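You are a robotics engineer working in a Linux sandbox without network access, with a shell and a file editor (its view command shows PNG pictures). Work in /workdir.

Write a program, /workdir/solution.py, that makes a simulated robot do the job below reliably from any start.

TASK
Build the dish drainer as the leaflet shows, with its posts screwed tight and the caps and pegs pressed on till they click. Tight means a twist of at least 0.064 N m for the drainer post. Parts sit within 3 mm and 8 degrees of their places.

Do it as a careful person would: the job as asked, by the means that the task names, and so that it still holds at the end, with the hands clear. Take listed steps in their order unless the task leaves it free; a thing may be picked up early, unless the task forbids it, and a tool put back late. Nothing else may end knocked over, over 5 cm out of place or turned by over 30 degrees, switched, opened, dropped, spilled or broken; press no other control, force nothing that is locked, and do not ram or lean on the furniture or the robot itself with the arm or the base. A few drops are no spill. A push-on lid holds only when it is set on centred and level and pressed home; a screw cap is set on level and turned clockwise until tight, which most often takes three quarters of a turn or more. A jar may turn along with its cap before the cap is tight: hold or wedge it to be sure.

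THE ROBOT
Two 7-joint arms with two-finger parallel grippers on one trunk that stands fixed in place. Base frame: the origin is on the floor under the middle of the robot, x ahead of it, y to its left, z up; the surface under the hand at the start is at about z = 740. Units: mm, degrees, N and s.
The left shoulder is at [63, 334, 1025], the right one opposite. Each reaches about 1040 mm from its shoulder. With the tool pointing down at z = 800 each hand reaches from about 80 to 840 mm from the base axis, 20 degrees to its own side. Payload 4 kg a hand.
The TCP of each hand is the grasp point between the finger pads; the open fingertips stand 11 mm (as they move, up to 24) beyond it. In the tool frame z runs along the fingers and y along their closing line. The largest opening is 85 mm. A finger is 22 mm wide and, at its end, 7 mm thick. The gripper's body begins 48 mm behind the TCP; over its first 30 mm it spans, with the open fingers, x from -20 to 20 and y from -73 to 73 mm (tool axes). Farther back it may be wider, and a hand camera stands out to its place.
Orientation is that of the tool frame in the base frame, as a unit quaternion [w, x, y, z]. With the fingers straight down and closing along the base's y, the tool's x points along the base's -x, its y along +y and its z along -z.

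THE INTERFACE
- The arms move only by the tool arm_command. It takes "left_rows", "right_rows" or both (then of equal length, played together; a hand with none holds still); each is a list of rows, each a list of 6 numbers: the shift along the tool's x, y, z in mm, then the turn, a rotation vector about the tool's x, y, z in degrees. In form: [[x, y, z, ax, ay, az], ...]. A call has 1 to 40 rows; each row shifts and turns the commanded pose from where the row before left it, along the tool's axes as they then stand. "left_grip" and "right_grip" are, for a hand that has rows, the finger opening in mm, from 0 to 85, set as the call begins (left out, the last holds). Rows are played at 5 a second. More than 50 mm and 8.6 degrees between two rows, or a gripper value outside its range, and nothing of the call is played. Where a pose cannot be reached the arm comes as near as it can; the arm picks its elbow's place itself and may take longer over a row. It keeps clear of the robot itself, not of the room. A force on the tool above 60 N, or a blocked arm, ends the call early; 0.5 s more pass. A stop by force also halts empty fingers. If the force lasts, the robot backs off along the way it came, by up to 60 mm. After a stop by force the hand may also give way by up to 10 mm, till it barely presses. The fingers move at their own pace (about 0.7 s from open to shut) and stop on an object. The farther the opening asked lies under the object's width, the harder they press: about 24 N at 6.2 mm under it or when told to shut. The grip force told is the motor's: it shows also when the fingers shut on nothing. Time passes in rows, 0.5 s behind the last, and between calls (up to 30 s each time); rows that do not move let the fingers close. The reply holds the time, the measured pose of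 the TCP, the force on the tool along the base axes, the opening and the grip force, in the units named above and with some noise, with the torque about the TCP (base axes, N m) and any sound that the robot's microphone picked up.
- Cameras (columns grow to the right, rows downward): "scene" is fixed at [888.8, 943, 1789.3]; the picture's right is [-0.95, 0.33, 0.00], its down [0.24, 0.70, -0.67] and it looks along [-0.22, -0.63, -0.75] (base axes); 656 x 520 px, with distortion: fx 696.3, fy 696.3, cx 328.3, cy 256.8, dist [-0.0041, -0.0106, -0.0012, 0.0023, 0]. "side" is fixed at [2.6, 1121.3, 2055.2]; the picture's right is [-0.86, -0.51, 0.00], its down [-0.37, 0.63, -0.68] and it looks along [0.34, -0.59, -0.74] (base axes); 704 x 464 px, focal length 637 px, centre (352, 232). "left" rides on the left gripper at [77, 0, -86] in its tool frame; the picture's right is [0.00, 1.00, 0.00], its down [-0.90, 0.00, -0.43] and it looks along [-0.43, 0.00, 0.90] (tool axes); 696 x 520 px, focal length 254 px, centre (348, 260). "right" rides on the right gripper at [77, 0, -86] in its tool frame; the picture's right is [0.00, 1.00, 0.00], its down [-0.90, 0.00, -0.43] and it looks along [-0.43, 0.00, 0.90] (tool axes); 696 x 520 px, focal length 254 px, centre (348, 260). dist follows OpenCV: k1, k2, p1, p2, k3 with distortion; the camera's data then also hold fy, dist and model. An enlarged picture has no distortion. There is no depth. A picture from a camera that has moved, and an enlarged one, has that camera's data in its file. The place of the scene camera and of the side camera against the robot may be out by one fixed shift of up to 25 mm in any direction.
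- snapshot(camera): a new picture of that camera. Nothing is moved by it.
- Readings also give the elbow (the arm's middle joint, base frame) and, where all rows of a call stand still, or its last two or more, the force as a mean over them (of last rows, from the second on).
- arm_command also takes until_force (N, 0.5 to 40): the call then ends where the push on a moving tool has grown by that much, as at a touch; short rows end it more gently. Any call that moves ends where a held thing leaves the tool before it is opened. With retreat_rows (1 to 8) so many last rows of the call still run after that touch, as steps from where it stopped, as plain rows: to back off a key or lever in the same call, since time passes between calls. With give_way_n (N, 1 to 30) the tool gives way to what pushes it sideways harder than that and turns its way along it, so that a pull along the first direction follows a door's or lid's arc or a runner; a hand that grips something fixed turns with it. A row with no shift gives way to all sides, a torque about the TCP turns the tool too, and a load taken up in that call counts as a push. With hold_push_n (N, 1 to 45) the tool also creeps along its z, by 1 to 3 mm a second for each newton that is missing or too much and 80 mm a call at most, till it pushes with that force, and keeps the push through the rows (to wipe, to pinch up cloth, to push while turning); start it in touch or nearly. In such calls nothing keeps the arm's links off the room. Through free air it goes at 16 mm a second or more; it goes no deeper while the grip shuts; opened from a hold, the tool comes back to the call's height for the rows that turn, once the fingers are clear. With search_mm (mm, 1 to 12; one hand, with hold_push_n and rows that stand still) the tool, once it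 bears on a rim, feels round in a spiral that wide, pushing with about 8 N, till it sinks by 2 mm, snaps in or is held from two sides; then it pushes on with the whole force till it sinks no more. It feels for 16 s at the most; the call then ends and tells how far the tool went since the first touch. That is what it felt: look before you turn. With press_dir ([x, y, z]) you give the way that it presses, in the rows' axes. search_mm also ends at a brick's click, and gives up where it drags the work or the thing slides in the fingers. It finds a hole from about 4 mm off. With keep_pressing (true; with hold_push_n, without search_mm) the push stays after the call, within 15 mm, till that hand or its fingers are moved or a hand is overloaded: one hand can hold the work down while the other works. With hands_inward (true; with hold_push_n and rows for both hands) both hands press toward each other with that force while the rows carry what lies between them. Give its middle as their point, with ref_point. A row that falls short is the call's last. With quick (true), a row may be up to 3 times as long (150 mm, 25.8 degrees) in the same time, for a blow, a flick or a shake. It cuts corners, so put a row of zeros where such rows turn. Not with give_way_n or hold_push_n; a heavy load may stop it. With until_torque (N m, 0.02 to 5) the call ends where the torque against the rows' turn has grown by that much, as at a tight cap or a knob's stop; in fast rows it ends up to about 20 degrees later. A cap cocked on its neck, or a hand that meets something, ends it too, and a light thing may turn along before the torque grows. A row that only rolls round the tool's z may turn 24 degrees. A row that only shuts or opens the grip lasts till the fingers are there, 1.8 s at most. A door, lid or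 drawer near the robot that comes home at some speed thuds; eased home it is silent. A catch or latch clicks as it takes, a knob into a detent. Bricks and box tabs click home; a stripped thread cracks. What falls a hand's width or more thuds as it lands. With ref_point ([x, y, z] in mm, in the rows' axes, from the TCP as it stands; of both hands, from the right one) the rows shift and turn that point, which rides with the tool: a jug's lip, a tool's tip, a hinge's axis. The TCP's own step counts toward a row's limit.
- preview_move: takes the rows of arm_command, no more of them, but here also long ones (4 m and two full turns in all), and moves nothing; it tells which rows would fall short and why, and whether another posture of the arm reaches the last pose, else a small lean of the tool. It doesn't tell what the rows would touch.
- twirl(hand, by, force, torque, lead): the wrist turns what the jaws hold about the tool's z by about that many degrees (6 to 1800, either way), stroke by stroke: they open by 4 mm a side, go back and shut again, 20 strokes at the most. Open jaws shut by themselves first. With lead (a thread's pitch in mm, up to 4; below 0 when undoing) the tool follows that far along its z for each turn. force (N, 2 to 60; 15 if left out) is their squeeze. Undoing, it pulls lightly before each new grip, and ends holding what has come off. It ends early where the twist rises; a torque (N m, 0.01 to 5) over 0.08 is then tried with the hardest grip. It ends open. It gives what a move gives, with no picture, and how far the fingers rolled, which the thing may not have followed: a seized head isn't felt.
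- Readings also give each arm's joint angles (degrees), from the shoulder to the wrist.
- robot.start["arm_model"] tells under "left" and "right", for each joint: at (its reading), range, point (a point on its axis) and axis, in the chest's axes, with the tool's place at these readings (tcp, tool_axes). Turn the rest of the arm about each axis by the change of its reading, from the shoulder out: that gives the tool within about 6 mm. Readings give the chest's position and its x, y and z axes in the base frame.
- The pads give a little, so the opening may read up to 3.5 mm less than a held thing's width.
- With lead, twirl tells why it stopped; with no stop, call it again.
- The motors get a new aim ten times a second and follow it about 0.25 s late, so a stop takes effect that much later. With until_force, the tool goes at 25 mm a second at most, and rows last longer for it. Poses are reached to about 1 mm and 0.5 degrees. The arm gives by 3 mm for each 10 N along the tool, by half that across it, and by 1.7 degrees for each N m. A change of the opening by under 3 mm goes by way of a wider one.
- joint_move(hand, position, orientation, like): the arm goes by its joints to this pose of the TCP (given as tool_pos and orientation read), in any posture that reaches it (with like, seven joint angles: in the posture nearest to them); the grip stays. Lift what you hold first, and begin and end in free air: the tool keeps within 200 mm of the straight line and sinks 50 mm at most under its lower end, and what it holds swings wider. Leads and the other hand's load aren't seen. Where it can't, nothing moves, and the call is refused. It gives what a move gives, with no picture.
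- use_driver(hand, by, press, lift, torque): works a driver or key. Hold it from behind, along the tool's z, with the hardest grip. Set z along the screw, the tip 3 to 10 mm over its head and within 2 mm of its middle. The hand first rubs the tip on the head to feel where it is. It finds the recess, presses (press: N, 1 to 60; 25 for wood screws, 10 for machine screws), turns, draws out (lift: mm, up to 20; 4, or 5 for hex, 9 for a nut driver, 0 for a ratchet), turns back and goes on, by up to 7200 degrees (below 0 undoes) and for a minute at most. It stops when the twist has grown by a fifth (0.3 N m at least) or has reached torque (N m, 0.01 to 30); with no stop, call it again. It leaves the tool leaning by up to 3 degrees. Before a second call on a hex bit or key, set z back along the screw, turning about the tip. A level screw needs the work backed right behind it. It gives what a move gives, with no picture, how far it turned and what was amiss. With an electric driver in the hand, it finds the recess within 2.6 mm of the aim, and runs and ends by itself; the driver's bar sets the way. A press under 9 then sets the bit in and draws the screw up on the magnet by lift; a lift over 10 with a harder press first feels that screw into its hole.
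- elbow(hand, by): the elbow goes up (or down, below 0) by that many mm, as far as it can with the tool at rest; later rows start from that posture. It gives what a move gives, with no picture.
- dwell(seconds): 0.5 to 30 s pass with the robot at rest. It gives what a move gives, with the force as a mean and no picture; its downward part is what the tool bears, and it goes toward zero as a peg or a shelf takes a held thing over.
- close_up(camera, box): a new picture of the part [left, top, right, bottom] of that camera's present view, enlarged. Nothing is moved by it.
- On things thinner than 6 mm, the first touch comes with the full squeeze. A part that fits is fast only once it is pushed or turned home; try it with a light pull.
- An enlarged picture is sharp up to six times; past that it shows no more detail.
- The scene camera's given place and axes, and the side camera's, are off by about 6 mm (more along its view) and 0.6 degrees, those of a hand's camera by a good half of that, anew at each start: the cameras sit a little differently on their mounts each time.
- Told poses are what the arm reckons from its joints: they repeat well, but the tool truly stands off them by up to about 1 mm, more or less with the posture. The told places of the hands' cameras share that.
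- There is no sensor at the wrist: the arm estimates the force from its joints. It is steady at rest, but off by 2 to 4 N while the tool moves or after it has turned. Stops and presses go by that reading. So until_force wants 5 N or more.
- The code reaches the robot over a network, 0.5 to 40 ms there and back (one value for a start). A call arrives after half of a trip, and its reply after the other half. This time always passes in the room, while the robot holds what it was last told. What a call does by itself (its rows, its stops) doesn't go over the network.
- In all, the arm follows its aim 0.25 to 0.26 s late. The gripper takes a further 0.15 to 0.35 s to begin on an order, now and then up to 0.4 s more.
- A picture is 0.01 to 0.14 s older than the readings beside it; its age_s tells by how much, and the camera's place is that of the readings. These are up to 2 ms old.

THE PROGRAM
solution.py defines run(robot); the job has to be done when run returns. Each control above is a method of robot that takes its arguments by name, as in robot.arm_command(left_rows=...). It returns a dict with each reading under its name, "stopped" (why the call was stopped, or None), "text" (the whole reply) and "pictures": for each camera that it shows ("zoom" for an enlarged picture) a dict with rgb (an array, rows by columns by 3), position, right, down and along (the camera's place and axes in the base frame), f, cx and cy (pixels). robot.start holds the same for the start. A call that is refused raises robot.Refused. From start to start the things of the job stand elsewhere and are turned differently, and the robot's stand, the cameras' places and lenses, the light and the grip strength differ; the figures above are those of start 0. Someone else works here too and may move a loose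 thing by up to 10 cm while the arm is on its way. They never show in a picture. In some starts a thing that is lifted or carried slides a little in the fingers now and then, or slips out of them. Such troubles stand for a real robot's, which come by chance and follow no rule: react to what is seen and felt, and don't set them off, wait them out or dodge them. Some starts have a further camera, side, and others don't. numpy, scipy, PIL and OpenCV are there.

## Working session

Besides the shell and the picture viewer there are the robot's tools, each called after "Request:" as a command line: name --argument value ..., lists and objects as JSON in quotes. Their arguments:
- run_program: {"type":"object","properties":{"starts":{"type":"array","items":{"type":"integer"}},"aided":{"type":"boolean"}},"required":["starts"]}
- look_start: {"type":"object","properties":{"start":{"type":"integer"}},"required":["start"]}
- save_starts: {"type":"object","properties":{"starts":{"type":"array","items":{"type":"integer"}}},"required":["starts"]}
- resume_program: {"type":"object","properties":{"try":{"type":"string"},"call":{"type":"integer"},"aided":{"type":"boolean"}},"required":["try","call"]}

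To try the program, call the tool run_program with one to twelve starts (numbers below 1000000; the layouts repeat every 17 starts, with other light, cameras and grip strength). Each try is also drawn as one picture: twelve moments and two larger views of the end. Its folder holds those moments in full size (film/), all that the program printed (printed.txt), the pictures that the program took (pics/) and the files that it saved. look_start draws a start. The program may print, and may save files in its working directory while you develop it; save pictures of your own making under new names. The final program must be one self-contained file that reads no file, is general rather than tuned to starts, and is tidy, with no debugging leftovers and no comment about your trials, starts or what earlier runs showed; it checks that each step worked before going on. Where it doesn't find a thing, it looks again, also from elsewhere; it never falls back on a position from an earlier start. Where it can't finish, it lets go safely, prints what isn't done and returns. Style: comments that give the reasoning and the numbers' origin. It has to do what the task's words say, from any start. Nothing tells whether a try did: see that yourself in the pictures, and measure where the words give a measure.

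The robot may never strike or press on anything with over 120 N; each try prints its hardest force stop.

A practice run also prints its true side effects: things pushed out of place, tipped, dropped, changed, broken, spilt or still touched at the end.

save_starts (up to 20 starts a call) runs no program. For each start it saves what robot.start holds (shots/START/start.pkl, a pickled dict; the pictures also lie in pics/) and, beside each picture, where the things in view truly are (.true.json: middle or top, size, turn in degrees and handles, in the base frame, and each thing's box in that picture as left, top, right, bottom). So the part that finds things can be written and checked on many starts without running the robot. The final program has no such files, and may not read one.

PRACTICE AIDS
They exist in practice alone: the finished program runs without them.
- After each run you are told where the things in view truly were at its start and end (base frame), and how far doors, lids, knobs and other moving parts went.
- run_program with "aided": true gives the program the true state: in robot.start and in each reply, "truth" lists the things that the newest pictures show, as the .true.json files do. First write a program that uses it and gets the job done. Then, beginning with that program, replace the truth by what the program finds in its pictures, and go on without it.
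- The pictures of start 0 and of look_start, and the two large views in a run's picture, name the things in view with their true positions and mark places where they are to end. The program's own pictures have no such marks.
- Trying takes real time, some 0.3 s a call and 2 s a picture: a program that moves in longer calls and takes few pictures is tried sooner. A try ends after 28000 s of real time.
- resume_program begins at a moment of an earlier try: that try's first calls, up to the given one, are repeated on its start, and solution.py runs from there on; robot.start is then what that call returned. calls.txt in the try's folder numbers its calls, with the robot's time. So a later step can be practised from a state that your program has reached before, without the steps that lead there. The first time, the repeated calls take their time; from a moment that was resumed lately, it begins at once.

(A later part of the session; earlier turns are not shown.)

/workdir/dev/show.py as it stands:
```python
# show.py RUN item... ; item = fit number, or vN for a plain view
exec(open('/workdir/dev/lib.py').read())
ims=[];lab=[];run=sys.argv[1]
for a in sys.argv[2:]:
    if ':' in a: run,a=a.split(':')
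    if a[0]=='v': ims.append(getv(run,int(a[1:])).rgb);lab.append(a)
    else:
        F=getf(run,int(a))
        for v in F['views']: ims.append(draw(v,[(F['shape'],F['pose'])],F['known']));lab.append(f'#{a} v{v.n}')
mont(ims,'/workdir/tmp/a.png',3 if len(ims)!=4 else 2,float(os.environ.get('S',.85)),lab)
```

```bash
cd /workdir; awk '/==== install cup/{p=1} p' runs/026_start68/log.txt | cut -c1-220 | grep -v "look " | head -90; grep -n "search_mm" runs/026_*/log.txt | cut -c1-420; ls runs/026_start68/film
```

```text
 800 1228.4 ==== install cup 16 real 2300
 801 1229.3 r travel/travel 1  [678.  -78.4 985.9] y-125 t[ 8. -6.] F [0.7, -1.2, 0.1] w 25.9 0.0 j7 39 ey -220 j1 22 
 802 1231.3 r travel/travel 7  [ 347.5 -448.5 1019.5] y180 t[ 0. -1.] F [1.2, 0.2, -0.2] w 25.9 0.0 j7 24 ey -335 j1 2 
 803 1232.5 r travel/travel 3  [ 352.2 -450.6 1020.7] y-180 t[-0.  1.] F [0.0, 0.2, -2.3] w 25.9 0.0 j7 24 ey -335 j1 2 
 804 1233.7 l travel/travel 3 {'left_grip': 85.0} [ 386.6 -169.1  937.7] y105 t[ 0. -0.] F [-0.7, 0.2, 0.9] w 85.1 0.1 j7 8 ey 114 j1 47 
 805 1234.8 l travel/travel 3  [ 386.1 -167.7  937. ] y105 t[-0.  0.] F [-0.1, 1.2, 1.0] w 85.1 0.0 j7 8 ey 116 j1 46 
 807 1236.2 l travel/travel 3 {'left_grip': 85.0} [ 297.5 -211.9  882.3] y75 t[ -5. -17.] F [-0.7, -0.4, 0.0] w 85.1 0.1 j7 8 ey 83 j1 63 
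 808 1237.3 l travel/travel 3  [ 299.3 -212.2  883.2] y75 t[ -4. -17.] F [-1.3, -0.4, 0.3] w 85.1 0.1 j7 8 ey 82 j1 63 
 809 1237.3   fit#227 examine cup [806, 809] a0.77 n175 c [ 406.2 -242.4  779.8] lean 2.5 d [ 0.4 -0.  -3. ] [ 0.1 -1.8  0.2]
 809 1237.3   fit#228 at_rest cup [806, 809] a0.84 n215 c [ 405.1 -242.7  783.1] lean 0.1 d [-1.1 -0.3  0.1] [ 0.  -0.1  0.9]
 809 1237.3   > examine True cup c[ 405.1 -242.7  783.1] lean 0 yaw 11 
 809 1237.3   > sits install False [364.8 -70.2   0.1] 
 809 1237.3   > plan ('right', np.float64(3.9), True, '[ 403.4 -244.   827.7] y-144 t[ 6. -8.]', '[-1.8 -0.9 87.6] [-173.   -38.4  -15.1]', 20) 0s
 810 1240.2 l travel/travel 9  [ 345.1  450.9 1016.6] y-180 t[-1. -0.] F [0.3, 1.7, 0.7] w 85.1 0.0 j7 25 ey 338 j1 -6 
 811 1241.3 l travel/travel 3  [ 351.4  449.8 1020.7] y180 t[0. 0.] F [-1.2, 1.7, -0.1] w 85.1 0.1 j7 23 ey 338 j1 -5 
 812 1243.1 r travel/travel 4 {'right_grip': 74.0} [ 403.2 -243.6  878.3] y-143 t[ 6. -8.] F [1.7, -0.7, -1.4] w 74.4 0.1 j7 40 ey -300 j1 18 
 813 1244.4 r travel/travel 4  [ 403.3 -244.5  857.1] y-143 t[ 6. -8.] F [-0.5, 0.3, -0.5] w 74.4 0.1 j7 42 ey -297 j1 17 
 814 1244.4   fit#229 take cup [814] a0.94 n127 c [ 405.9 -242.4  783.1] lean 0.4 d [0.7 0.3 0. ] [ 0.2 -0.2 -0. ]
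 815 1245.4 r settle/take 2  [ 404.5 -243.8  857.8] y-143 t[ 6. -8.] F [0.4, 0.2, -1.9] w 74.4 0.0 j7 43 ey -299 j1 16 
 816 1247.1 r lower/take 6  [ 403.9 -243.4  827.5] y-143 t[ 6. -8.] F [-0.2, -0.1, 0.9] w 74.4 0.0 j7 46 ey -298 j1 13 
 817 1248.9 r set_fingers/take 1 {'right_grip': 0.0} [ 404.4 -243.3  827.9] y-144 t[ 6. -9.] F [-1.5, 0.4, 2.1] w 52.8 41.3 j7 46 ey -297 j1 14 
 818 1250.5 r take/take 5  [ 405.1 -243.7  851.9] y-144 t[ 6. -9.] F [1.0, -0.3, -0.3] w 52.8 41.7 j7 43 ey -298 j1 16 
 819 1251.3 r travel/travel 1  [ 404.5 -243.6  859.5] y-144 t[ 6. -8.] F [0.8, 0.5, 0.5] w 52.8 41.4 j7 42 ey -299 j1 16 
 820 1257.6 r travel/travel 28  [ 676.4  -22.3 1054.6] y-121 t[ 9. -5.] F [0.4, -1.0, 1.5] w 52.8 41.6 j7 35 ey -193 j1 24 
 821 1259.7 r travel/travel 8  [688.8 -16.6 984.9] y-121 t[ 9. -5.] F [1.7, -0.2, 0.5] w 52.8 41.3 j7 38 ey -185 j1 26 
 822 1262.5 l travel/travel 7 {'left_grip': 85.0} [ 437.6   62.7 1054.5] y90 t[  0. -36.] F [-1.6, -0.7, -0.3] w 85.1 0.1 j7 10 ey 305 j1 33 
 823 1264.4 l travel/travel 3  [ 436.    60.8 1056.6] y90 t[ -0. -36.] F [-0.9, -0.9, 0.7] w 85.1 0.0 j7 10 ey 306 j1 33 
 826 1264.4   fit#230 base_in shelf [824] a0.96 n190 c [690.5 -14.7 879.2] lean 0.0 d [0.3 0.4 0.2] [0.  0.  0.1]
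 826 1264.4   fit#231 base_in shelf [826] a0.98 n120 c [690.1 -14.7 878.8] lean 0.0 d [-0.1  0.4 -0.2] [0. 0. 0.]
 826 1264.4   fit#232 look_at_held cup [825, 826] a0.79 n145 c [690.  -14.9 939.9] lean 0.8 d [-0.3  0.3  0.4] [-0.9  0.4  0.8]
 827 1265.8 r settle/carry 3  [690.5 -16.1 966. ] y-120 t[ 9. -5.] F [-0.5, 0.9, 1.0] w 52.8 41.6 j7 38 ey -184 j1 26 
 828 1271.9 r lower/insert 28  [689.9 -15.9 898.2] y-120 t[ 9. -5.] F [0.4, 0.3, 0.5] w 52.8 40.9 j7 40 ey -180 j1 26 
 829 1274.4 r press/insert 10 {'hold_push_n': 5} [690.2 -15.8 898.1] y-120 t[ 9. -5.] F [-1.6, -0.3, 4.5] w 52.8 41.4 j7 40 ey -181 j1 26 
 829 1274.4   > sits insert True [1.  0.1 0.6] 
 830 1275.9 r set_fingers/let_go 1 {'right_grip': 68.0} [690.1 -15.8 898.2] y-120 t[ 8. -5.] F [0.6, 0.0, 0.1] w 68.8 0.1 j7 40 ey -180 j1 26 
 831 1277.4 r settle/rise 5  [690.1 -15.8 938.8] y-120 t[ 8. -5.] F [-0.6, -2.3, -1.4] w 68.5 0.0 j7 39 ey -183 j1 26 
 832 1278.3 r settle/rise 2  [689.7 -15.8 944.1] y-120 t[ 9. -5.] F [0.5, -1.3, -3.2] w 68.8 0.1 j7 39 ey -184 j1 26 
 835 1278.3   fit#233 base_in shelf [833] a0.93 n283 c [690.1 -14.9 879.3] lean 0.0 d [-0.4 -0.2  0.3] [ 0.  0. -0.]
 835 1278.3   fit#234 base_in shelf [835] a0.98 n80 c [690.1 -14.7 878.8] lean 0.0 d [-0.4 -0.  -0.2] [ 0.   0.  -0.1]
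 835 1278.3   fit#235 confirm cup [834, 835] a0.57 n109 c [690.6 -14.8 853.4] lean 0.3 d [0.5 0.  0.1] [-0.2 -0.3  0.4]
 836 1279.7 r travel/travel 1 {'right_grip': 85.0} [670.4 -50.8 987.5] y-120 t[16. -9.] F [-1.3, -0.9, -0.9] w 85.1 0.1 j7 46 ey -234 j1 21 
 837 1280.8 r travel/travel 3  [669.8 -50.9 988.8] y-120 t[16. -9.] F [-2.0, -0.5, -1.9] w 85.1 0.0 j7 46 ey -235 j1 20 
 839 1283.7 l travel/travel 7  [ 352.   450.2 1021.6] y180 t[ 0. -0.] F [-0.7, 1.5, 0.9] w 85.1 0.0 j7 24 ey 338 j1 -7 
 840 1285.5 l travel/travel 3  [ 348.9  450.7 1019.2] y180 t[ 0. -0.] F [-0.9, 1.8, 0.7] w 85.1 0.0 j7 24 ey 338 j1 -7 
 841 1286.8 r travel/travel 3 {'right_grip': 85.0} [571.4 -92.3 963.6] y-90 t[  0. -18.] F [0.3, -1.2, 0.5] w 85.1 0.1 j7 57 ey -225 j1 34 
 842 1287.9 r travel/travel 3  [570.9 -91.5 962.1] y-90 t[ -0. -18.] F [-0.2, -0.9, 0.1] w 85.1 0.2 j7 57 ey -224 j1 34 
 843 1287.9   fit#236 examine cup [838, 843] a0.58 n131 c [691.9 -14.8 849.3] lean 2.6 d [ 1.8  0.  -4.1] [ 0.4 -2.6  0.3]
 843 1287.9   find cup True [838, 843] 2s 
 843 1287.9   > examine False cup c[690.1 -14.9 853.3] lean 0 yaw -11 
 843 1287.9 PRINT Setback: the cup is not home in its seat.
 843 1287.9 ==== install cup 16 real 2394
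 844 1291.8 r travel/travel 3 {'right_grip': 85.0} [669.1 -50.7 987.8] y-120 t[16. -9.] F [-0.1, 0.7, -1.3] w 85.1 0.1 j7 46 ey -236 j1 20 
 845 1293.0 r travel/travel 3  [669.7 -49.8 988.4] y-120 t[15. -9.] F [0.2, -1.2, -0.7] w 85.1 0.2 j7 45 ey -235 j1 21 
 847 1294.2 r travel/travel 3 {'right_grip': 85.0} [571.1 -92.8 963.4] y-90 t[  0. -18.] F [0.8, -2.3, -1.4] w 85.1 0.1 j7 58 ey -224 j1 34 
 848 1295.3 r travel/travel 3  [571.3 -92.1 962.3] y-90 t[ -0. -17.] F [0.1, -2.0, -2.2] w 85.1 0.0 j7 58 ey -222 j1 34 
 849 1295.3   fit#237 examine cup [846, 849] a0.61 n150 c [690.5 -15.2 849.7] lean 1.1 d [ 0.4 -0.3 -3.7] [-1.1 -0.1 -0.3]
 849 1295.3   find cup True [846, 849] 2s 
 849 1295.3   > examine True cup c[690.5 -15.2 849.7] lean 0 yaw -86 
 850 1299.2 r travel/travel 2 {'right_grip': 85.0} [679.9 -53.6 985.6] y-105 t[17. -5.] F [1.8, -1.6, -0.7] w 85.1 0.1 j7 60 ey -244 j1 17 
 851 1300.3 r travel/travel 3  [679.6 -55.7 984.3] y-105 t[18. -4.] F [-0.5, -2.0, -0.4] w 85.1 0.1 j7 61 ey -248 j1 16 
 853 1301.4 r travel/travel 2 {'right_grip': 85.0} [611.4 -92.9 990.2] y-90 t[ 0. -0.] F [2.1, -1.7, -0.7] w 85.1 0.0 j7 68 ey -219 j1 24 
 854 1302.5 r travel/travel 3  [610.9 -91.6 990. ] y-90 t[-1.  0.] F [1.8, -2.6, -0.8] w 85.1 0.0 j7 67 ey -216 j1 24 
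 855 1302.5   fit#238 examine cup [852, 855] a0.86 n187 c [691.8 -15.  851.7] lean 2.7 d [1.3 0.1 2. ] [-0.5 -2.6 -1.1]
 855 1302.5   > examine True cup c[691.8 -15.  851.7] lean 0 yaw -12 
 855 1302.5   > sits install True [ 1.7 -1.6  0. ] 
 858 1302.5   fit#239 base_in shelf [856] a0.96 n382 c [690.4 -14.5 879. ] lean 0.0 d [0.3 0.3 0. ] [ 0. -0. -0.]
 858 1302.5   fit#240 base_in shelf [858] a0.00 n0 c [690.1 -14.9 879. ] lean 0.0 d [0. 0. 0.] [0. 0. 0.]
 858 1302.5   fit#241 base_in shelf [858] a0.00 n0 c [690.1 -14.9 879. ] lean 0.0 d [0. 0. 0.] [0. 0. 0.]
 858 1302.5   fit#242 confirm cup [857] a0.91 n118 c [693.3 -14.2 854.1] lean 7.0 d [2.9 0.3 1. ] [ 0.7 -7.   0.5]
 858 1302.5   > sits confirm False [8.1 1.4 7. ] 
 859 1304.0 r travel/travel 2 {'right_grip': 85.0} [679.5 -53.9 988.6] y-105 t[17. -5.] F [-1.6, -1.1, -1.2] w 85.1 0.0 j7 60 ey -247 j1 16 
 860 1305.1 r travel/travel 3  [680.  -54.4 987.3] y-105 t[18. -4.] F [0.7, -1.4, -0.5] w 85.1 0.1 j7 60 ey -249 j1 16 
 862 1307.3 r travel/travel 4 {'right_grip': 85.0} [628.8  27.3 953.6] y-60 t[  9. -16.] F [-1.7, -3.2, -3.6] w 85.1 0.1 j7 86 ey -193 j1 31 
 863 1309.2 r travel/travel 3  [627.6  26.8 954.5] y-60 t[  9. -16.] F [-1.7, -4.2, -2.1] w 85.1 0.0 j7 86 ey -192 j1 31 
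 864 1309.2   fit#243 examine cup [861, 864] a0.74 n208 c [690.  -15.7 850. ] lean 2.0 d [-0.3 -1.2 -3. ] [-1.8  0.8  1. ]
 864 1309.2   find cup True [861, 864] 3s 
 864 1309.2   > examine True cup c[690.  -15.7 850. ] lean 0 yaw -115 
 864 1309.2   > sits confirm True [ 1.3 -3.   0. ] 
 865 1312.8 l travel/travel 1  [ 349.5  449.4 1020.6] y180 t[ 0. -0.] F [-0.3, 2.6, 0.2] w 85.1 0.1 j7 24 ey 338 j1 -7 
 866 1313.9 l travel/travel 3  [ 350.7  449.8 1019.6] y-180 t[-0.  0.] F [-1.2, 1.8, 0.7] w 85.1 0.1 j7 23 ey 338 j1 -7 
 867 1316.2 r travel/travel 8  [ 348.3 -448.7 1021.5] y180 t[ 0. -0.] F [0.4, 2.3, -0.6] w 85.1 0.0 j7 24 ey -334 j1 6 
 868 1317.3 r travel/travel 3  [ 350.9 -450.  1020.2] y180 t[-1.  0.] F [0.8, 1.0, -0.2] w 85.1 0.2 j7 24 ey -334 j1 6 
 868 1317.3 PRINT The dish drainer is built.
 868 1317.3 PRINT end t 1317 real 2434 calls 868
runs/026_start69/log.txt:861: 583  907.8 r press/insert 10 {'hold_push_n': 8, 'search_mm': 4} [ 420.1 -262.9  902.7] y-72 t[-20.  -7.] F [0.8, -1.4, 1.4] w 19.2 40.7 j7 53 ey -303 j1 12 !! the right tool went since the first touch: [-4.9, 0.6, 0.2] | stopped in row 10 (right hand): it sank and bears again, or is held from two sides; the commanded pose is now the measured one
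runs/026_start69/log.txt:902: 614  956.2 r press/insert 10 {'hold_push_n': 8, 'search_mm': 4} [ 591.8 -273.9  902.4] y-175 t[  1. -21.] F [-0.1, -0.3, 1.1] w 18.1 40.7 j7 -8 ey -326 j1 3 !! the right tool went since the first touch: [-0.4, 0.0, -10.2] | stopped in row 10 (right hand): it sank and bears again, or is held from two sides; the commanded pose is now the measured one
runs/026_start71/log.txt:984: 673 1005.3 l press/insert 10 {'hold_push_n': 8, 'search_mm': 4} [ 518.3 -181.9  903.4] y-116 t[-28.  13.] F [0.9, 0.4, 0.7] w 18.4 32.3 j7 -79 ey 82 j1 46 !! the left tool went since the first touch: [-0.6, 0.8, -11.8] | heard: snap | stopped in row 10 (left hand): it sank and bears again, or is held from two sides; the commanded pose is now the measured one
runs/026_start71/log.txt:1023: 702 1045.7 l press/insert 10 {'hold_push_n': 8, 'search_mm': 4} [ 330.7 -107.5  902.6] y63 t[ 27. -14.] F [0.3, 0.1, 1.0] w 19.7 33.4 j7 34 ey 42 j1 63 !! the left tool went since the first touch: [-0.5, -0.1, -10.2] | stopped in row 10 (left hand): it sank and bears again, or is held from two sides; the commanded pose is now the measured one
runs/026_start71/log.txt:1241: 851 1276.7 r press/insert 10 {'hold_push_n': 8, 'search_mm': 4} [ 422.5 -147.7  897.1] y-140 t[0. 0.] F [0.4, -0.8, 1.2] w 53.7 33.1 j7 18 ey -248 j1 31 !! the right tool went since the first touch: [-3.5, 0.1, -11.2] | stopped in row 10 (right hand): it sank and bears again, or is held from two sides; the commanded pose is now the measured one
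runs/026_start72/log.txt:193: 114  191.3 l press/insert 10 {'hold_push_n': 8, 'search_mm': 4} [ 266.2 -103.3  839.3] y108 t[0. 0.] F [-0.3, 0.8, 0.5] w 5.6 32.8 j7 -8 ey 129 j1 51 !! the left tool went since the first touch: [1.8, -2.8, -15.6] | stopped in row 10 (left hand): it sank and bears again, or is held from two sides; the commanded pose is now the measured one
runs/026_start72/log.txt:283: 154  234.3 l press/insert 10 {'hold_push_n': 8, 'search_mm': 4} [293.4 -93.9 838.7] y108 t[-1. -1.] F [1.0, -0.2, 1.9] w 5.6 32.2 j7 -3 ey 139 j1 50 !! the left tool went since the first touch: [-0.9, -3.3, -15.5] | stopped in row 10 (left hand): it sank and bears again, or is held from two sides; the commanded pose is now the measured one
runs/026_start72/log.txt:352: 191  275.5 l press/insert 10 {'hold_push_n': 8, 'search_mm': 4} [326.6 -83.3 838.8] y108 t[-5. -2.] F [-0.9, 0.1, 1.5] w 5.6 32.6 j7 3 ey 157 j1 45 !! the left tool went since the first touch: [2.0, -3.5, -15.7] | stopped in row 10 (left hand): it sank and bears again, or is held from two sides; the commanded pose is now the measured one
runs/026_start76/log.txt:927: 643  941.4 l press/insert 10 {'hold_push_n': 8, 'search_mm': 4} [314.3  26.4 899.3] y101 t[-0. -0.] F [0.5, -0.6, -0.3] w 18.3 21.4 j7 38 ey 190 j1 62 !! the left tool went since the first touch: [-0.4, 0.8, -11.4] | heard: snap | stopped in row 10 (left hand): it sank and bears again, or is held from two sides; the commanded pose is now the measured one
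runs/026_start77/log.txt:864: 594  864.0 l press/insert 10 {'hold_push_n': 8, 'search_mm': 4} [ 341.7 -173.2  899.7] y126 t[-0. -1.] F [-0.1, -0.6, 1.5] w 19.5 37.8 j7 -4 ey 75 j1 64 !! the left tool went since the first touch: [-0.3, 1.0, -12.1] | stopped in row 10 (left hand): it sank and bears again, or is held from two sides; the commanded pose is now the measured one
runs/026_start77/log.txt:906: 623  911.6 l press/insert 10 {'hold_push_n': 8, 'search_mm': 4} [ 514.2 -173.7  900.7] y-174 t[  1. -11.] F [1.5, 1.1, -0.4] w 18.7 37.8 j7 -46 ey 21 j1 64 !! the left tool went since the first touch: [-1.4, 0.7, 0.2] | stopped in row 10 (left hand): it sank and bears again, or is held from two sides; the commanded pose is now the measured one
runs/026_start77/log.txt:946: 650  954.6 l press/insert 10 {'hold_push_n': 8, 'search_mm': 4} [345.7 -73.  901.3] y-152 t[-5.  9.] F [2.3, 1.0, -0.3] w 19.1 38.0 j7 -53 ey 93 j1 69 !! the left tool went since the first touch: [0.3, 0.7, -10.5] | stopped in row 10 (left hand): it sank and bears again, or is held from two sides; the commanded pose is now the measured one
runs/026_start77/log.txt:1120: 780 1146.0 r press/insert 10 {'hold_push_n': 8, 'search_mm': 4} [ 432.1 -127.1  897.8] y154 t[4. 8.] F [-0.9, 1.5, 1.9] w 53.8 37.7 j7 -34 ey -208 j1 37 !! the right tool went since the first touch: [-0.2, -1.8, -11.9] | stopped in row 10 (right hand): it sank and bears again, or is held from two sides; the commanded pose is now the measured one
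runs/026_start78/log.txt:975: 682 1029.3 l press/insert 10 {'hold_push_n': 8, 'search_mm': 4} [ 524.7 -168.2  901.8] y171 t[ -2. -11.] F [-0.9, -0.3, 1.2] w 18.5 19.8 j7 -30 ey 33 j1 62 !! the left tool went since the first touch: [-3.4, 0.9, 0.0] | stopped in row 10 (left hand): it sank and bears again, or is held from two sides; the commanded pose is now the measured one
runs/026_start78/log.txt:1120: 788 1201.7 r press/insert 10 {'hold_push_n': 8, 'search_mm': 4} [ 702.7 -176.   899.5] y92 t[40.  1.] F [-1.9, -2.6, -0.8] w 18.5 19.9 j7 -62 ey -261 j1 -172 !! the right tool went since the first touch: [-1.8, -2.1, -1.2] | heard: snap | stopped in row 10 (right hand): it sank and bears again, or is held from two sides; the commanded pose is now the measured one
runs/026_start81/log.txt:791: 548  837.8 r press/insert 10 {'hold_push_n': 8, 'search_mm': 4} [ 504.  -177.5  898.9] y-179 t[ 1. -0.] F [-1.0, -0.9, -1.6] w 2.9 17.6 j7 -14 ey -259 j1 21 !! the right tool went since the first touch: [-0.4, -0.4, -16.3] | stopped in row 10 (right hand): it sank and bears again, or is held from two sides; the commanded pose is now the measured one
runs/026_start81/log.txt:841: 580  875.5 r press/insert 10 {'hold_push_n': 8, 'search_mm': 4} [ 413.4 -162.   900. ] y124 t[-8. -6.] F [-0.5, 0.2, 0.9] w 18.1 21.9 j7 -86 ey -206 j1 52 !! the right tool went since the first touch: [-1.0, 0.2, -11.7] | heard: snap | stopped in row 10 (right hand): it sank and bears again, or is held from two sides; the commanded pose is now the measured one
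runs/026_start81/log.txt:922: 641  959.8 l press/insert 10 {'hold_push_n': 8, 'search_mm': 4} [413.8 -67.5 900.4] y-177 t[ 0. -0.] F [-0.9, 1.3, 1.1] w 18.4 21.6 j7 -38 ey 97 j1 63 !! the left tool went since the first touch: [0.0, 0.2, -10.1] | stopped in row 10 (left hand): it sank and bears again, or is held from two sides; the commanded pose is now the measured one
runs/026_start81/log.txt:960: 669 1005.1 l press/insert 10 {'hold_push_n': 8, 'search_mm': 4} [588.2 -63.6 901.4] y150 t[-0. -2.] F [1.7, -0.2, 0.3] w 18.4 22.1 j7 0 ey 95 j1 44 !! the left tool went since the first touch: [-1.1, 0.7, 0.2] | stopped in row 10 (left hand): it sank and bears again, or is held from two sides; the commanded pose is now the measured one
runs/026_start81/log.txt:1166: 822 1213.3 r press/insert 10 {'hold_push_n': 8, 'search_mm': 4} [ 503.6 -112.9  896.6] y-143 t[-0.  1.] F [-0.9, -1.0, -1.3] w 53.6 21.0 j7 18 ey -207 j1 33 !! the right tool went since the first touch: [1.4, 1.0, -10.1] | stopped in row 10 (right hand): it sank and bears again, or is held from two sides; the commanded pose is now the measured one
runs/026_start83/log.txt:1240: 861 1294.9 r press/insert 10 {'hold_push_n': 8, 'search_mm': 4} [458.4 -91.1 899.2] y-166 t[-0. -1.] F [0.6, 0.4, 1.5] w 19.2 39.1 j7 -16 ey -224 j1 33 !! the right tool went since the first touch: [-0.8, -0.3, -11.4] | heard: snap | stopped in row 10 (right hand): it sank and bears again, or is held from two sides; the commanded pose is now the measured one
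runs/026_start83/log.txt:1536:1064 1601.2 r press/insert 10 {'hold_push_n': 8, 'search_mm': 4} [542.7 -41.3 897.8] y153 t[ 1. -0.] F [-6.4, 9.6, 7.7] w 54.1 38.3 j7 -49 ey -159 j1 39 !! the right tool went since the first touch: [-1.1, -4.0, 0.2]
runs/026_start84/log.txt:890: 618  943.9 l press/insert 10 {'hold_push_n': 8, 'search_mm': 4} [445.5 -60.6 898.8] y166 t[-0. -1.] F [3.3, -1.7, 2.7] w 19.2 28.6 j7 -20 ey 103 j1 58 !! the left tool went since the first touch: [0.5, 0.5, -11.2] | heard: snap | stopped in row 10 (left hand): it sank and bears again, or is held from two sides; the commanded pose is now the measured one
runs/026_start84/log.txt:991: 695 1072.0 l press/insert 10 {'hold_push_n': 8, 'search_mm': 4} [ 622.6 -141.5  895.3] y-91 t[-55.   2.] F [-1.4, 0.8, 4.0] w 18.4 28.5 j7 -65 ey 158 j1 30 !! the left tool went since the first touch: [0.8, 0.1, 0.2] | stopped in row 10 (left hand): it sank and bears again, or is held from two sides; the commanded pose is now the measured one
runs/026_start84/log.txt:1117: 792 1231.0 l press/insert 10 {'hold_push_n': 8, 'search_mm': 4} [ 416.7 -160.7  897.9] y2 t[  1. -56.] F [6.9, -6.6, 5.0] w 18.4 28.9 j7 54 ey 16 j1 93 !! the left tool went since the first touch: [-10.9, -0.9, -0.4]
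00_0s.png
01_41s.png
02_74s.png
03_128s.png
04_216s.png
05_300s.png
06_463s.png
07_640s.png
08_836s.png
09_983s.png
10_1149s.png
11_1317s.png
```

```bash
cd /workdir && S=.62 python3 dev/show.py 026_start68 fit235 fit236 fit242; grep -h "confirm cup" runs/02[56]_*/log.txt | cut -c1-140; sed -n 1,260p src/b_vision.py
```

```text
 801 1218.3   fit#186 confirm cup [800, 801] a0.74 n144 c [693.7 -14.8 852.6] lean 1.8 d [ 0.3 -0.1 -0.5] [-1.4  1.   0.2]
 793 1133.0   fit#196 confirm cup [792, 793] a0.63 n125 c [494.1 -52.7 853.8] lean 1.0 d [ 0.2 -0.6  0.3] [-0.   1.  -0.9]
 948 1470.9   fit#224 confirm cup [947, 948] a0.61 n129 c [ 467.  -126.6  853.1] lean 1.0 d [ 0.3 -1.1 -0.8] [-1.   0.2 -0.2]
 893 1330.8   fit#221 confirm cup [892, 893] a0.65 n125 c [ 474.2 -209.4  853.2] lean 1.1 d [ 0.4 -0.1 -0. ] [-1.1 -0.1  0.5]
 770 1137.1   fit#206 confirm cup [769, 770] a0.73 n139 c [ 522.3 -108.4  853.3] lean 1.3 d [ 0.5 -0.9  0. ] [-0.9  1.  -0.4]
 838 1316.0   fit#209 confirm cup [837, 838] a0.62 n118 c [688.9 -18.1 859.7] lean 9.7 d [-1.9  1.2  6.1] [ 1.7  9.5 -1.3]
 882 1375.2   fit#219 confirm cup [881, 882] a0.71 n134 c [688.2 -16.3 853.5] lean 2.1 d [-1.   2.6 -0.1] [2.  0.3 0. ]
 777 1149.0   fit#188 confirm cup [776, 777] a0.66 n133 c [423.6 -35.6 852.7] lean 1.2 d [ 0.3 -0.5 -0.8] [-0.9 -0.7  0.9]
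 803 1188.5   fit#208 confirm cup [802, 803] a0.64 n128 c [ 517.  -222.8  853.4] lean 1.2 d [ 0.1 -1.2 -0.2] [-1.1 -0.5 -1.8]
 870 1283.7   fit#294 confirm cup [869, 870] a0.63 n131 c [483.8 -34.3 852.8] lean 2.7 d [-0.1 -0.2 -0.7] [-2.6  0.5  0.7]
 767 1145.5   fit#205 confirm cup [766, 767] a0.66 n126 c [312.5 104.  852.4] lean 1.6 d [ 0.1 -1.1 -0.7] [-1.3  0.9  0.4]
 835 1278.3   fit#235 confirm cup [834, 835] a0.57 n109 c [690.6 -14.8 853.4] lean 0.3 d [0.5 0.  0.1] [-0.2 -0.3  0.4]
 858 1302.5   fit#242 confirm cup [857] a0.91 n118 c [693.3 -14.2 854.1] lean 7.0 d [2.9 0.3 1. ] [ 0.7 -7.   0.5]
 769 1172.0   fit#226 confirm cup [768, 769] a0.63 n123 c [ 513.  -224.1  853. ] lean 1.6 d [ 0.7 -0.9 -0.5] [-1.5 -0.4 -0.2]
 767 1139.5   fit#209 confirm cup [766, 767] a0.64 n130 c [454.1 -21.  853.3] lean 1.1 d [ 0.3 -0.6 -0.1] [-1.  -0.3 -0.3]
 857 1282.2   fit#258 confirm cup [856, 857] a0.60 n116 c [ 423.4 -148.2  852.4] lean 1.8 d [-0.1 -2.1 -0.9] [-1.6 -0.6  0. ]
 815 1218.4   fit#277 confirm cup [814, 815] a0.59 n121 c [481.9 -33.3 852.5] lean 1.0 d [-0.4 -0.4 -0.7] [-1.  -0.1  0.2]
 780 1148.3   fit#218 confirm cup [779, 780] a0.59 n126 c [433.  -70.6 853.5] lean 0.7 d [-0.6 -0.3 -0.1] [-0.5  0.5  0. ]
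 757 1097.2   fit#212 confirm cup [756, 757] a0.63 n120 c [365.1 114.4 853.1] lean 1.6 d [ 0.6 -0.5 -0.5] [-1.6 -0.2 -0.4]
 786 1151.1   fit#228 confirm cup [785, 786] a0.62 n132 c [ 430.5 -127.   853.3] lean 0.9 d [-0.  -1.3 -0.1] [-0.9 -0.1 -0.9]
 880 1326.8   fit#228 confirm cup [879, 880] a0.64 n129 c [ 618.7 -215.1  852.8] lean 0.8 d [ 0.6 -0.6 -0.3] [-0.7 -0.3 -0.8]
 828 1219.0   fit#218 confirm cup [827, 828] a0.67 n135 c [ 504.  -113.8  853.7] lean 0.8 d [1.2 0.2 0. ] [-0.8  0.1 -0.4]
1071 1607.7   fit#280 confirm cup [1070, 1071] a0.61 n118 c [542.7 -41.6 853.4] lean 1.3 d [ 1.  -1.1 -0.2] [-1.2 -0.4 -2. ]
 892 1361.4   fit#233 confirm cup [891, 892] a0.73 n142 c [ 525.5 -114.9  853.4] lean 1.3 d [ 0.3 -0.2  0. ] [-1.3  0.3  2.2]


# ---------------------------------------------------------------------------- pictures

# The hand camera in the tool frame, as the robot's description gives it.
CAMERA = pose((76.9, 0, -86), (0, -25.5, 0)) @ spin(90)
FOCAL, PICTURE = 254.2, np.array([696, 520])
COLOURS = ("dark", "pink", "plain")
# For each, the least step across an edge that stands out from shading, as a share of the
# brightness there.
LEAST_STEP = np.array([0.14, 0.22, 0.04])

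# A grid on the table, wider than both arms reach.
CELL, CORNER, GRID = 2.0, np.array([60.0, -860.0]), (560, 860)


def cell_of(points):
    index = np.rint((np.asarray(points)[..., :2] - CORNER) / CELL).astype(int)
    return np.clip(index[..., 0], 0, GRID[0] - 1), np.clip(index[..., 1], 0, GRID[1] - 1)


def widened(image, margin):
    size = 2 * int(margin / CELL) + 1
    return cv2.dilate(image, cv2.getStructuringElement(cv2.MORPH_ELLIPSE, (size, size)))


def around(point, radius):
    area = np.zeros(GRID, np.uint8)
    i, j = cell_of(point)
    return cv2.circle(area, (int(j), int(i)), int(radius / CELL), 1, -1)


def distance_to(mask):
    return CELL * cv2.distanceTransform((mask == 0).astype(np.uint8), cv2.DIST_L2, 5)


class View:
    """One picture of a hand camera. `lens` holds that camera's mounting error and white."""

    def __init__(self, picture, lens, told, opening):
        self.lens, self.told = lens, told
        self.focal = picture["f"]
        self.centre = np.array([picture["cx"], picture["cy"]]) - 0.5
        self.rgb = picture["rgb"]
        self.size = np.array(self.rgb.shape[1::-1])
        light, red, warm = self.layers()
        # Toward the inside of a dark, a pink and a grey thing, one of these layers rises. Green
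        # counts as bright, which sets the table's shade apart from the gloss on a black part.
        self.signs = np.dstack([2.5 * np.minimum(red, 0) - light,
                                (red - warm / 2) / (light + 12), red])
        self.hand_pieces = [moved(told @ inverse(CAMERA), piece)
                            for piece in sum(gripper_pieces(opening), [])[:-2]]

    @property
    def fingers(self):
        return self.cover(self.hand_pieces, 1 + self.focal / 100)

    @property
    def eye(self):
        return self.told @ self.lens.error

    def project(self, points, eye=None):
        eye = self.eye if eye is None else eye
        local = (points - eye[:3, 3]) @ eye[:3, :3]
        return self.centre + self.focal * local[..., :2] / np.maximum(local[..., 2:], 5)

    def scale(self, points):
        """Pixels per mm at these points."""
        return self.focal / np.maximum((points - self.eye[:3, 3]) @ self.eye[:3, 2], 5)

    def cover(self, pieces, margin=0):
        """A mask of what these pieces cover in the picture."""
        mask = np.zeros(self.rgb.shape[:2], np.uint8)
        for piece in pieces:
            uv = np.clip(self.project(piece), -20000, 20000)
            if (uv.max(0) > 0).all() and (uv.min(0) < self.size).all():
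                eighths = np.rint(uv * 8).astype(np.int32)
                cv2.fillConvexPoly(mask, cv2.convexHull(eighths), 1, shift=3)
        return cv2.dilate(mask, np.ones((2 * int(margin) + 1,) * 2)) if margin >= 1 else mask

    def layers(self):
        """Brightness, red less green, and red less blue, smoothed against the grain."""
        rgb = cv2.GaussianBlur(self.rgb.astype(np.float32) / self.lens.white, (0, 0), 0.8)
        return rgb.mean(2), rgb[..., 0] - rgb[..., 1], rgb[..., 0] - rgb[..., 2]

    def sample(self, uv):
        """The three signs at these pixels (rows x columns x 2)."""
        return cv2.remap(self.signs, uv.astype(np.float32), None, cv2.INTER_LINEAR,
                         borderMode=cv2.BORDER_REPLICATE)

    def share(self, colour):
        """How surely each pixel has this colour, from 0 to 1."""
        light, red, warm = self.layers()
        if colour == "dark":
            # Darker than its surroundings within about 25 mm, so that shade does not count.
            width = 2 * int(self.focal / 25) + 1
            around = cv2.morphologyEx(light, cv2.MORPH_CLOSE, np.ones((width, width)))
            # Shade on the table keeps about 17 grey levels of green; blur and gloss lend a thin
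            # black thing up to 10.
            neutral = (red < 0.5 * light + 5) & (red > -11)
            value = np.where(neutral, (0.82 - (light + 3) / (around + 3)) / 0.25, 0)
        elif colour == "pink":
            value = (red / (light + 7) - 0.45) / 0.3
        elif colour == "table":
            # In greenish light the robot's black stand has the same hue, but only 5 levels of it.
            value = np.minimum((-red / (light + 7) - 0.06) / 0.06, (-red - 5) / 4)
        elif colour == "board":
            value = np.where(red < 0.45 * light, (warm / (light + 7) - 0.28) / 0.1, 0)
        else:
            value = 1 - self.share("table") - self.share("board")
        return np.clip(value, 0, 1).astype(np.float32)

    def mapping(self, height):
        """The homography from the table's grid, laid at this height, to the picture."""
        eye = self.eye
        steps = np.c_[(0, CELL, 0), (CELL, 0, 0), np.r_[CORNER, height] - eye[:3, 3]]
        lens = np.array([[self.focal, 0, self.centre[0]], [0, self.focal, self.centre[1]], UP])
        return lens @ eye[:3, :3].T @ steps

    def from_above(self, image, height):
        """The image thrown onto the table's grid at this height, as far as 780 mm from the lens."""
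        mapping = self.mapping(height)
        plane = cv2.warpPerspective(image, mapping, GRID[::-1],
                                    flags=cv2.INTER_LINEAR | cv2.WARP_INVERSE_MAP)
        depth = mapping[2]
        ahead = np.add.outer(np.arange(GRID[0]) * depth[1], np.arange(GRID[1]) * depth[0])
        return plane * (np.abs(ahead + depth[2] - 400) < 380)


class Evidence:
    """How well several views agree that a point in space has a colour.

    With a `backdrop`, an area of the table, only what is seen against that counts."""

    def __init__(self, views, colour, known=(), backdrop=None):
        self.images = []
        for view in views:
            valid = 1 - np.maximum(view.fingers, view.cover(known, 1)).astype(np.float32)
            if backdrop is not None:
                valid *= cv2.warpPerspective(backdrop, view.mapping(TABLE), view.size)
            self.images.append((view, view.share(colour) * valid, valid))
        self.planes = {}

    def at(self, height):
        height = 2 * round(height / 2)
        if height not in self.planes:
            hits = sum(view.from_above(image, height) for view, image, _ in self.images)
            looks = sum(view.from_above(valid, height) for view, _, valid in self.images)
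            self.planes[height] = hits / (looks + 0.2)
        return self.planes[height]


# ---------------------------------------------------------------------------- fitting

Outline = namedtuple("Outline", "points normals colours")
# Of the outline's points, so many are in sight, and so many of those lie on an edge.
Fit = namedtuple("Fit", "pose agreement seen count")


def merit(found):
    """Good agreement over few points may be chance, so the count weighs in."""
    return found.agreement * np.sqrt(found.count)


def trust(shape, found, views):
    """Shadows and the edges of other things can match 0.55 of a part's outline, or 0.75 where
    they lack its colour. So the share of its cores that have the colour counts in too."""
    shares = [cv2.remap(view.share(shape.colour), view.project(moved(found.pose, shape.cores))[None]
                        .astype(np.float32), None, cv2.INTER_LINEAR) for view in views]
    return found.agreement + np.mean(shares) / 3


def is_sure(found):
    """For a fit of the base. One that is off by one hole misses two of the ten holes and half of
    the tray's outline, and so stays under 0.7."""
    return found.agreement > 0.72 and found.count > 60


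def outline(shape, T, view, known=()):
    """Points of the model that lie on its visible outline, with outward normals in the picture."""
    points, normals, colours = [], [], []
    for colour, piece in shape.marks:
        uv = view.project(moved(T, piece))
        order = cv2.convexHull(uv.astype(np.float32), returnPoints=False)[:, 0]
        order = np.r_[order, order[0]]
        sides = np.diff(uv[order], axis=0)
        run = np.r_[0, np.cumsum(norm(sides))]
        count = int(np.clip(run[-1] / (2 + view.focal / 130), 6, 200))
        at = (np.arange(count) + 0.5) * run[-1] / count
        side = sides[np.clip(np.searchsorted(run, at) - 1, 0, len(sides) - 1)]
        points.append(np.stack([np.interp(at, run, piece[order, k]) for k in range(3)], 1))
        normals.append(side[:, ::-1] * (1, -1) / (norm(side)[:, None] + 1e-9))
        colours.append(np.full(count, COLOURS.index(colour)))
    points, normals, colours = map(np.concatenate, (points, normals, colours))
    own = [piece for colour, piece in shape.marks if colour != "plain"] + list(shape.screens)
    hidden = view.cover([moved(T, piece) for piece in own])
    if shape.colour == "pink":
        eye = view.eye[:3, 3]
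        hidden |= view.cover([piece for piece in view.hand_pieces
                              if norm(piece.mean(0) - eye) < norm(shape.centre(T) - eye)], 1)
    else:
        # Black on black shows no edge, or the wrong one, whichever thing is in front.
        hidden |= view.fingers | view.cover(known, 1 + view.focal / 400)
    beside = np.rint(view.project(moved(T, points)) + 2 * normals).astype(int)
    good = ((beside > 3) & (beside < view.size - 4)).all(1)
    good[good] = hidden[beside[good, 1], beside[good, 0]] == 0
    return Outline(points[good], normals[good], colours[good])


def edge_strength(view, line, inside, outside):
    """The step from the outside to the inside, also in units of the least step that counts."""
    inside, outside, colours = view.sample(inside), view.sample(outside), line.colours[:, None]
    step = np.take_along_axis(inside - outside, colours[..., None], 2)[..., 0]
    light = 10 - np.minimum(inside[..., 0], outside[..., 0])
    return step, step / np.where(colours == COLOURS.index("pink"), 1, light) / LEAST_STEP[colours]


def find_edges(view, line, T, reach):
    """For each outline point the sharpest fitting edge within reach, and whether there is one."""
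    world = moved(T, line.points)
    span = np.clip(reach * np.median(view.scale(world)), 2, 30)
    offsets = np.linspace(-span, span, 25)
    normals = line.normals[:, None]
    uv = view.project(world)[:, None] + offsets[:, None] * normals
    half = max(1.3, span / 12)
    step, strength = edge_strength(view, line, uv - half * normals, uv + half * normals)
    rows = np.arange(len(uv))
    best = (step * (1 - 0.4 * (offsets / span) ** 2))[:, 1:-1].argmax(1) + 1
    before, peak, after = step[rows, best - 1], step[rows, best], step[rows, best + 1]
    fine = np.clip(0.5 * (before - after) / np.minimum(before - 2 * peak + after, -1e-6), -2, 2)
    edges = uv[rows, best] + (fine * span / 12)[:, None] * line.normals
    return edges, (strength[rows, best] > 1) & (np.abs(fine) < 2)


def fit(shape, guess, views, spread, axes=None, known=()):
    """The pose near `guess` at which the model's outlines lie on the pictures' edges.

    `spread` tells how far the guess may be off: three shifts and three turns about the
    thing's middle, along `axes` (the base's if left out).
    """
    spread = np.array(spread, float)
    frame = pose(shape.centre(guess))
    if axes is not None:
        frame[:3, :3] = axes[:3, :3]
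    local = inverse(frame) @ guess

    def at(change):
        return frame @ pose(change[..., :3], change[..., 3:]) @ local

    def outlines(change):
        lines = [(view, outline(shape, at(change), view, known)) for view in views]
        return [(view, line) for view, line in lines if len(line.points) > 3]

    # First a coarse draw from the spread, as edges alone would settle on a neighbour.
    change, draw = np.zeros(6), np.random.default_rng(0).normal(size=(700, 6))
    draw[0] = 0
    for share, band in ((1, 2.5), (0.4, 1.8), (0.15, 1.2)) if spread[:3].max() > 1 else ():
        trials = change + draw * spread * share
        poses, score, count = at(trials), 0, 1
        for view, line in outlines(change):Traceback (most recent call last):
  File "/workdir/dev/show.py", line 8, in <module>
    F=getf(run,int(a))
               ~~~^^^
ValueError: invalid literal for int() with base 10: 'fit235'
```

View /workdir/tmp/a.png

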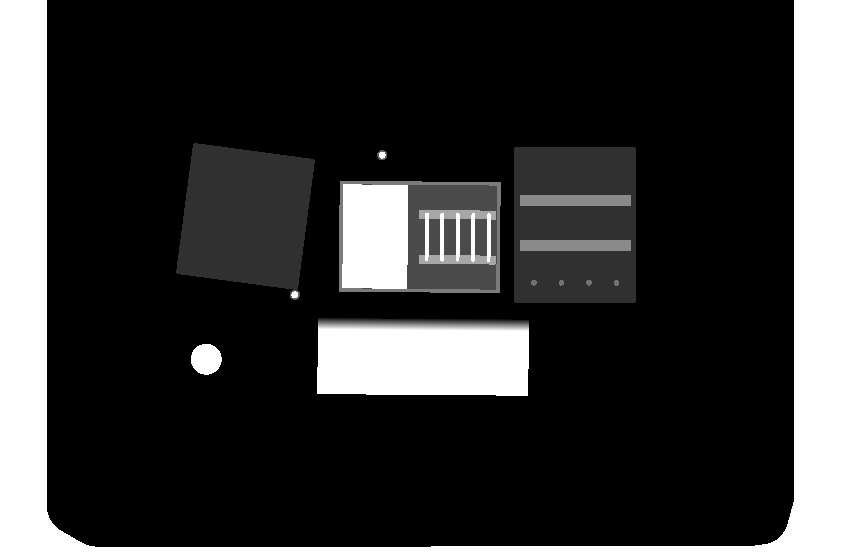

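```bash
cd /workdir && S=.62 python3 dev/show.py 026_start68 235 236
```

```text
(no output)
```

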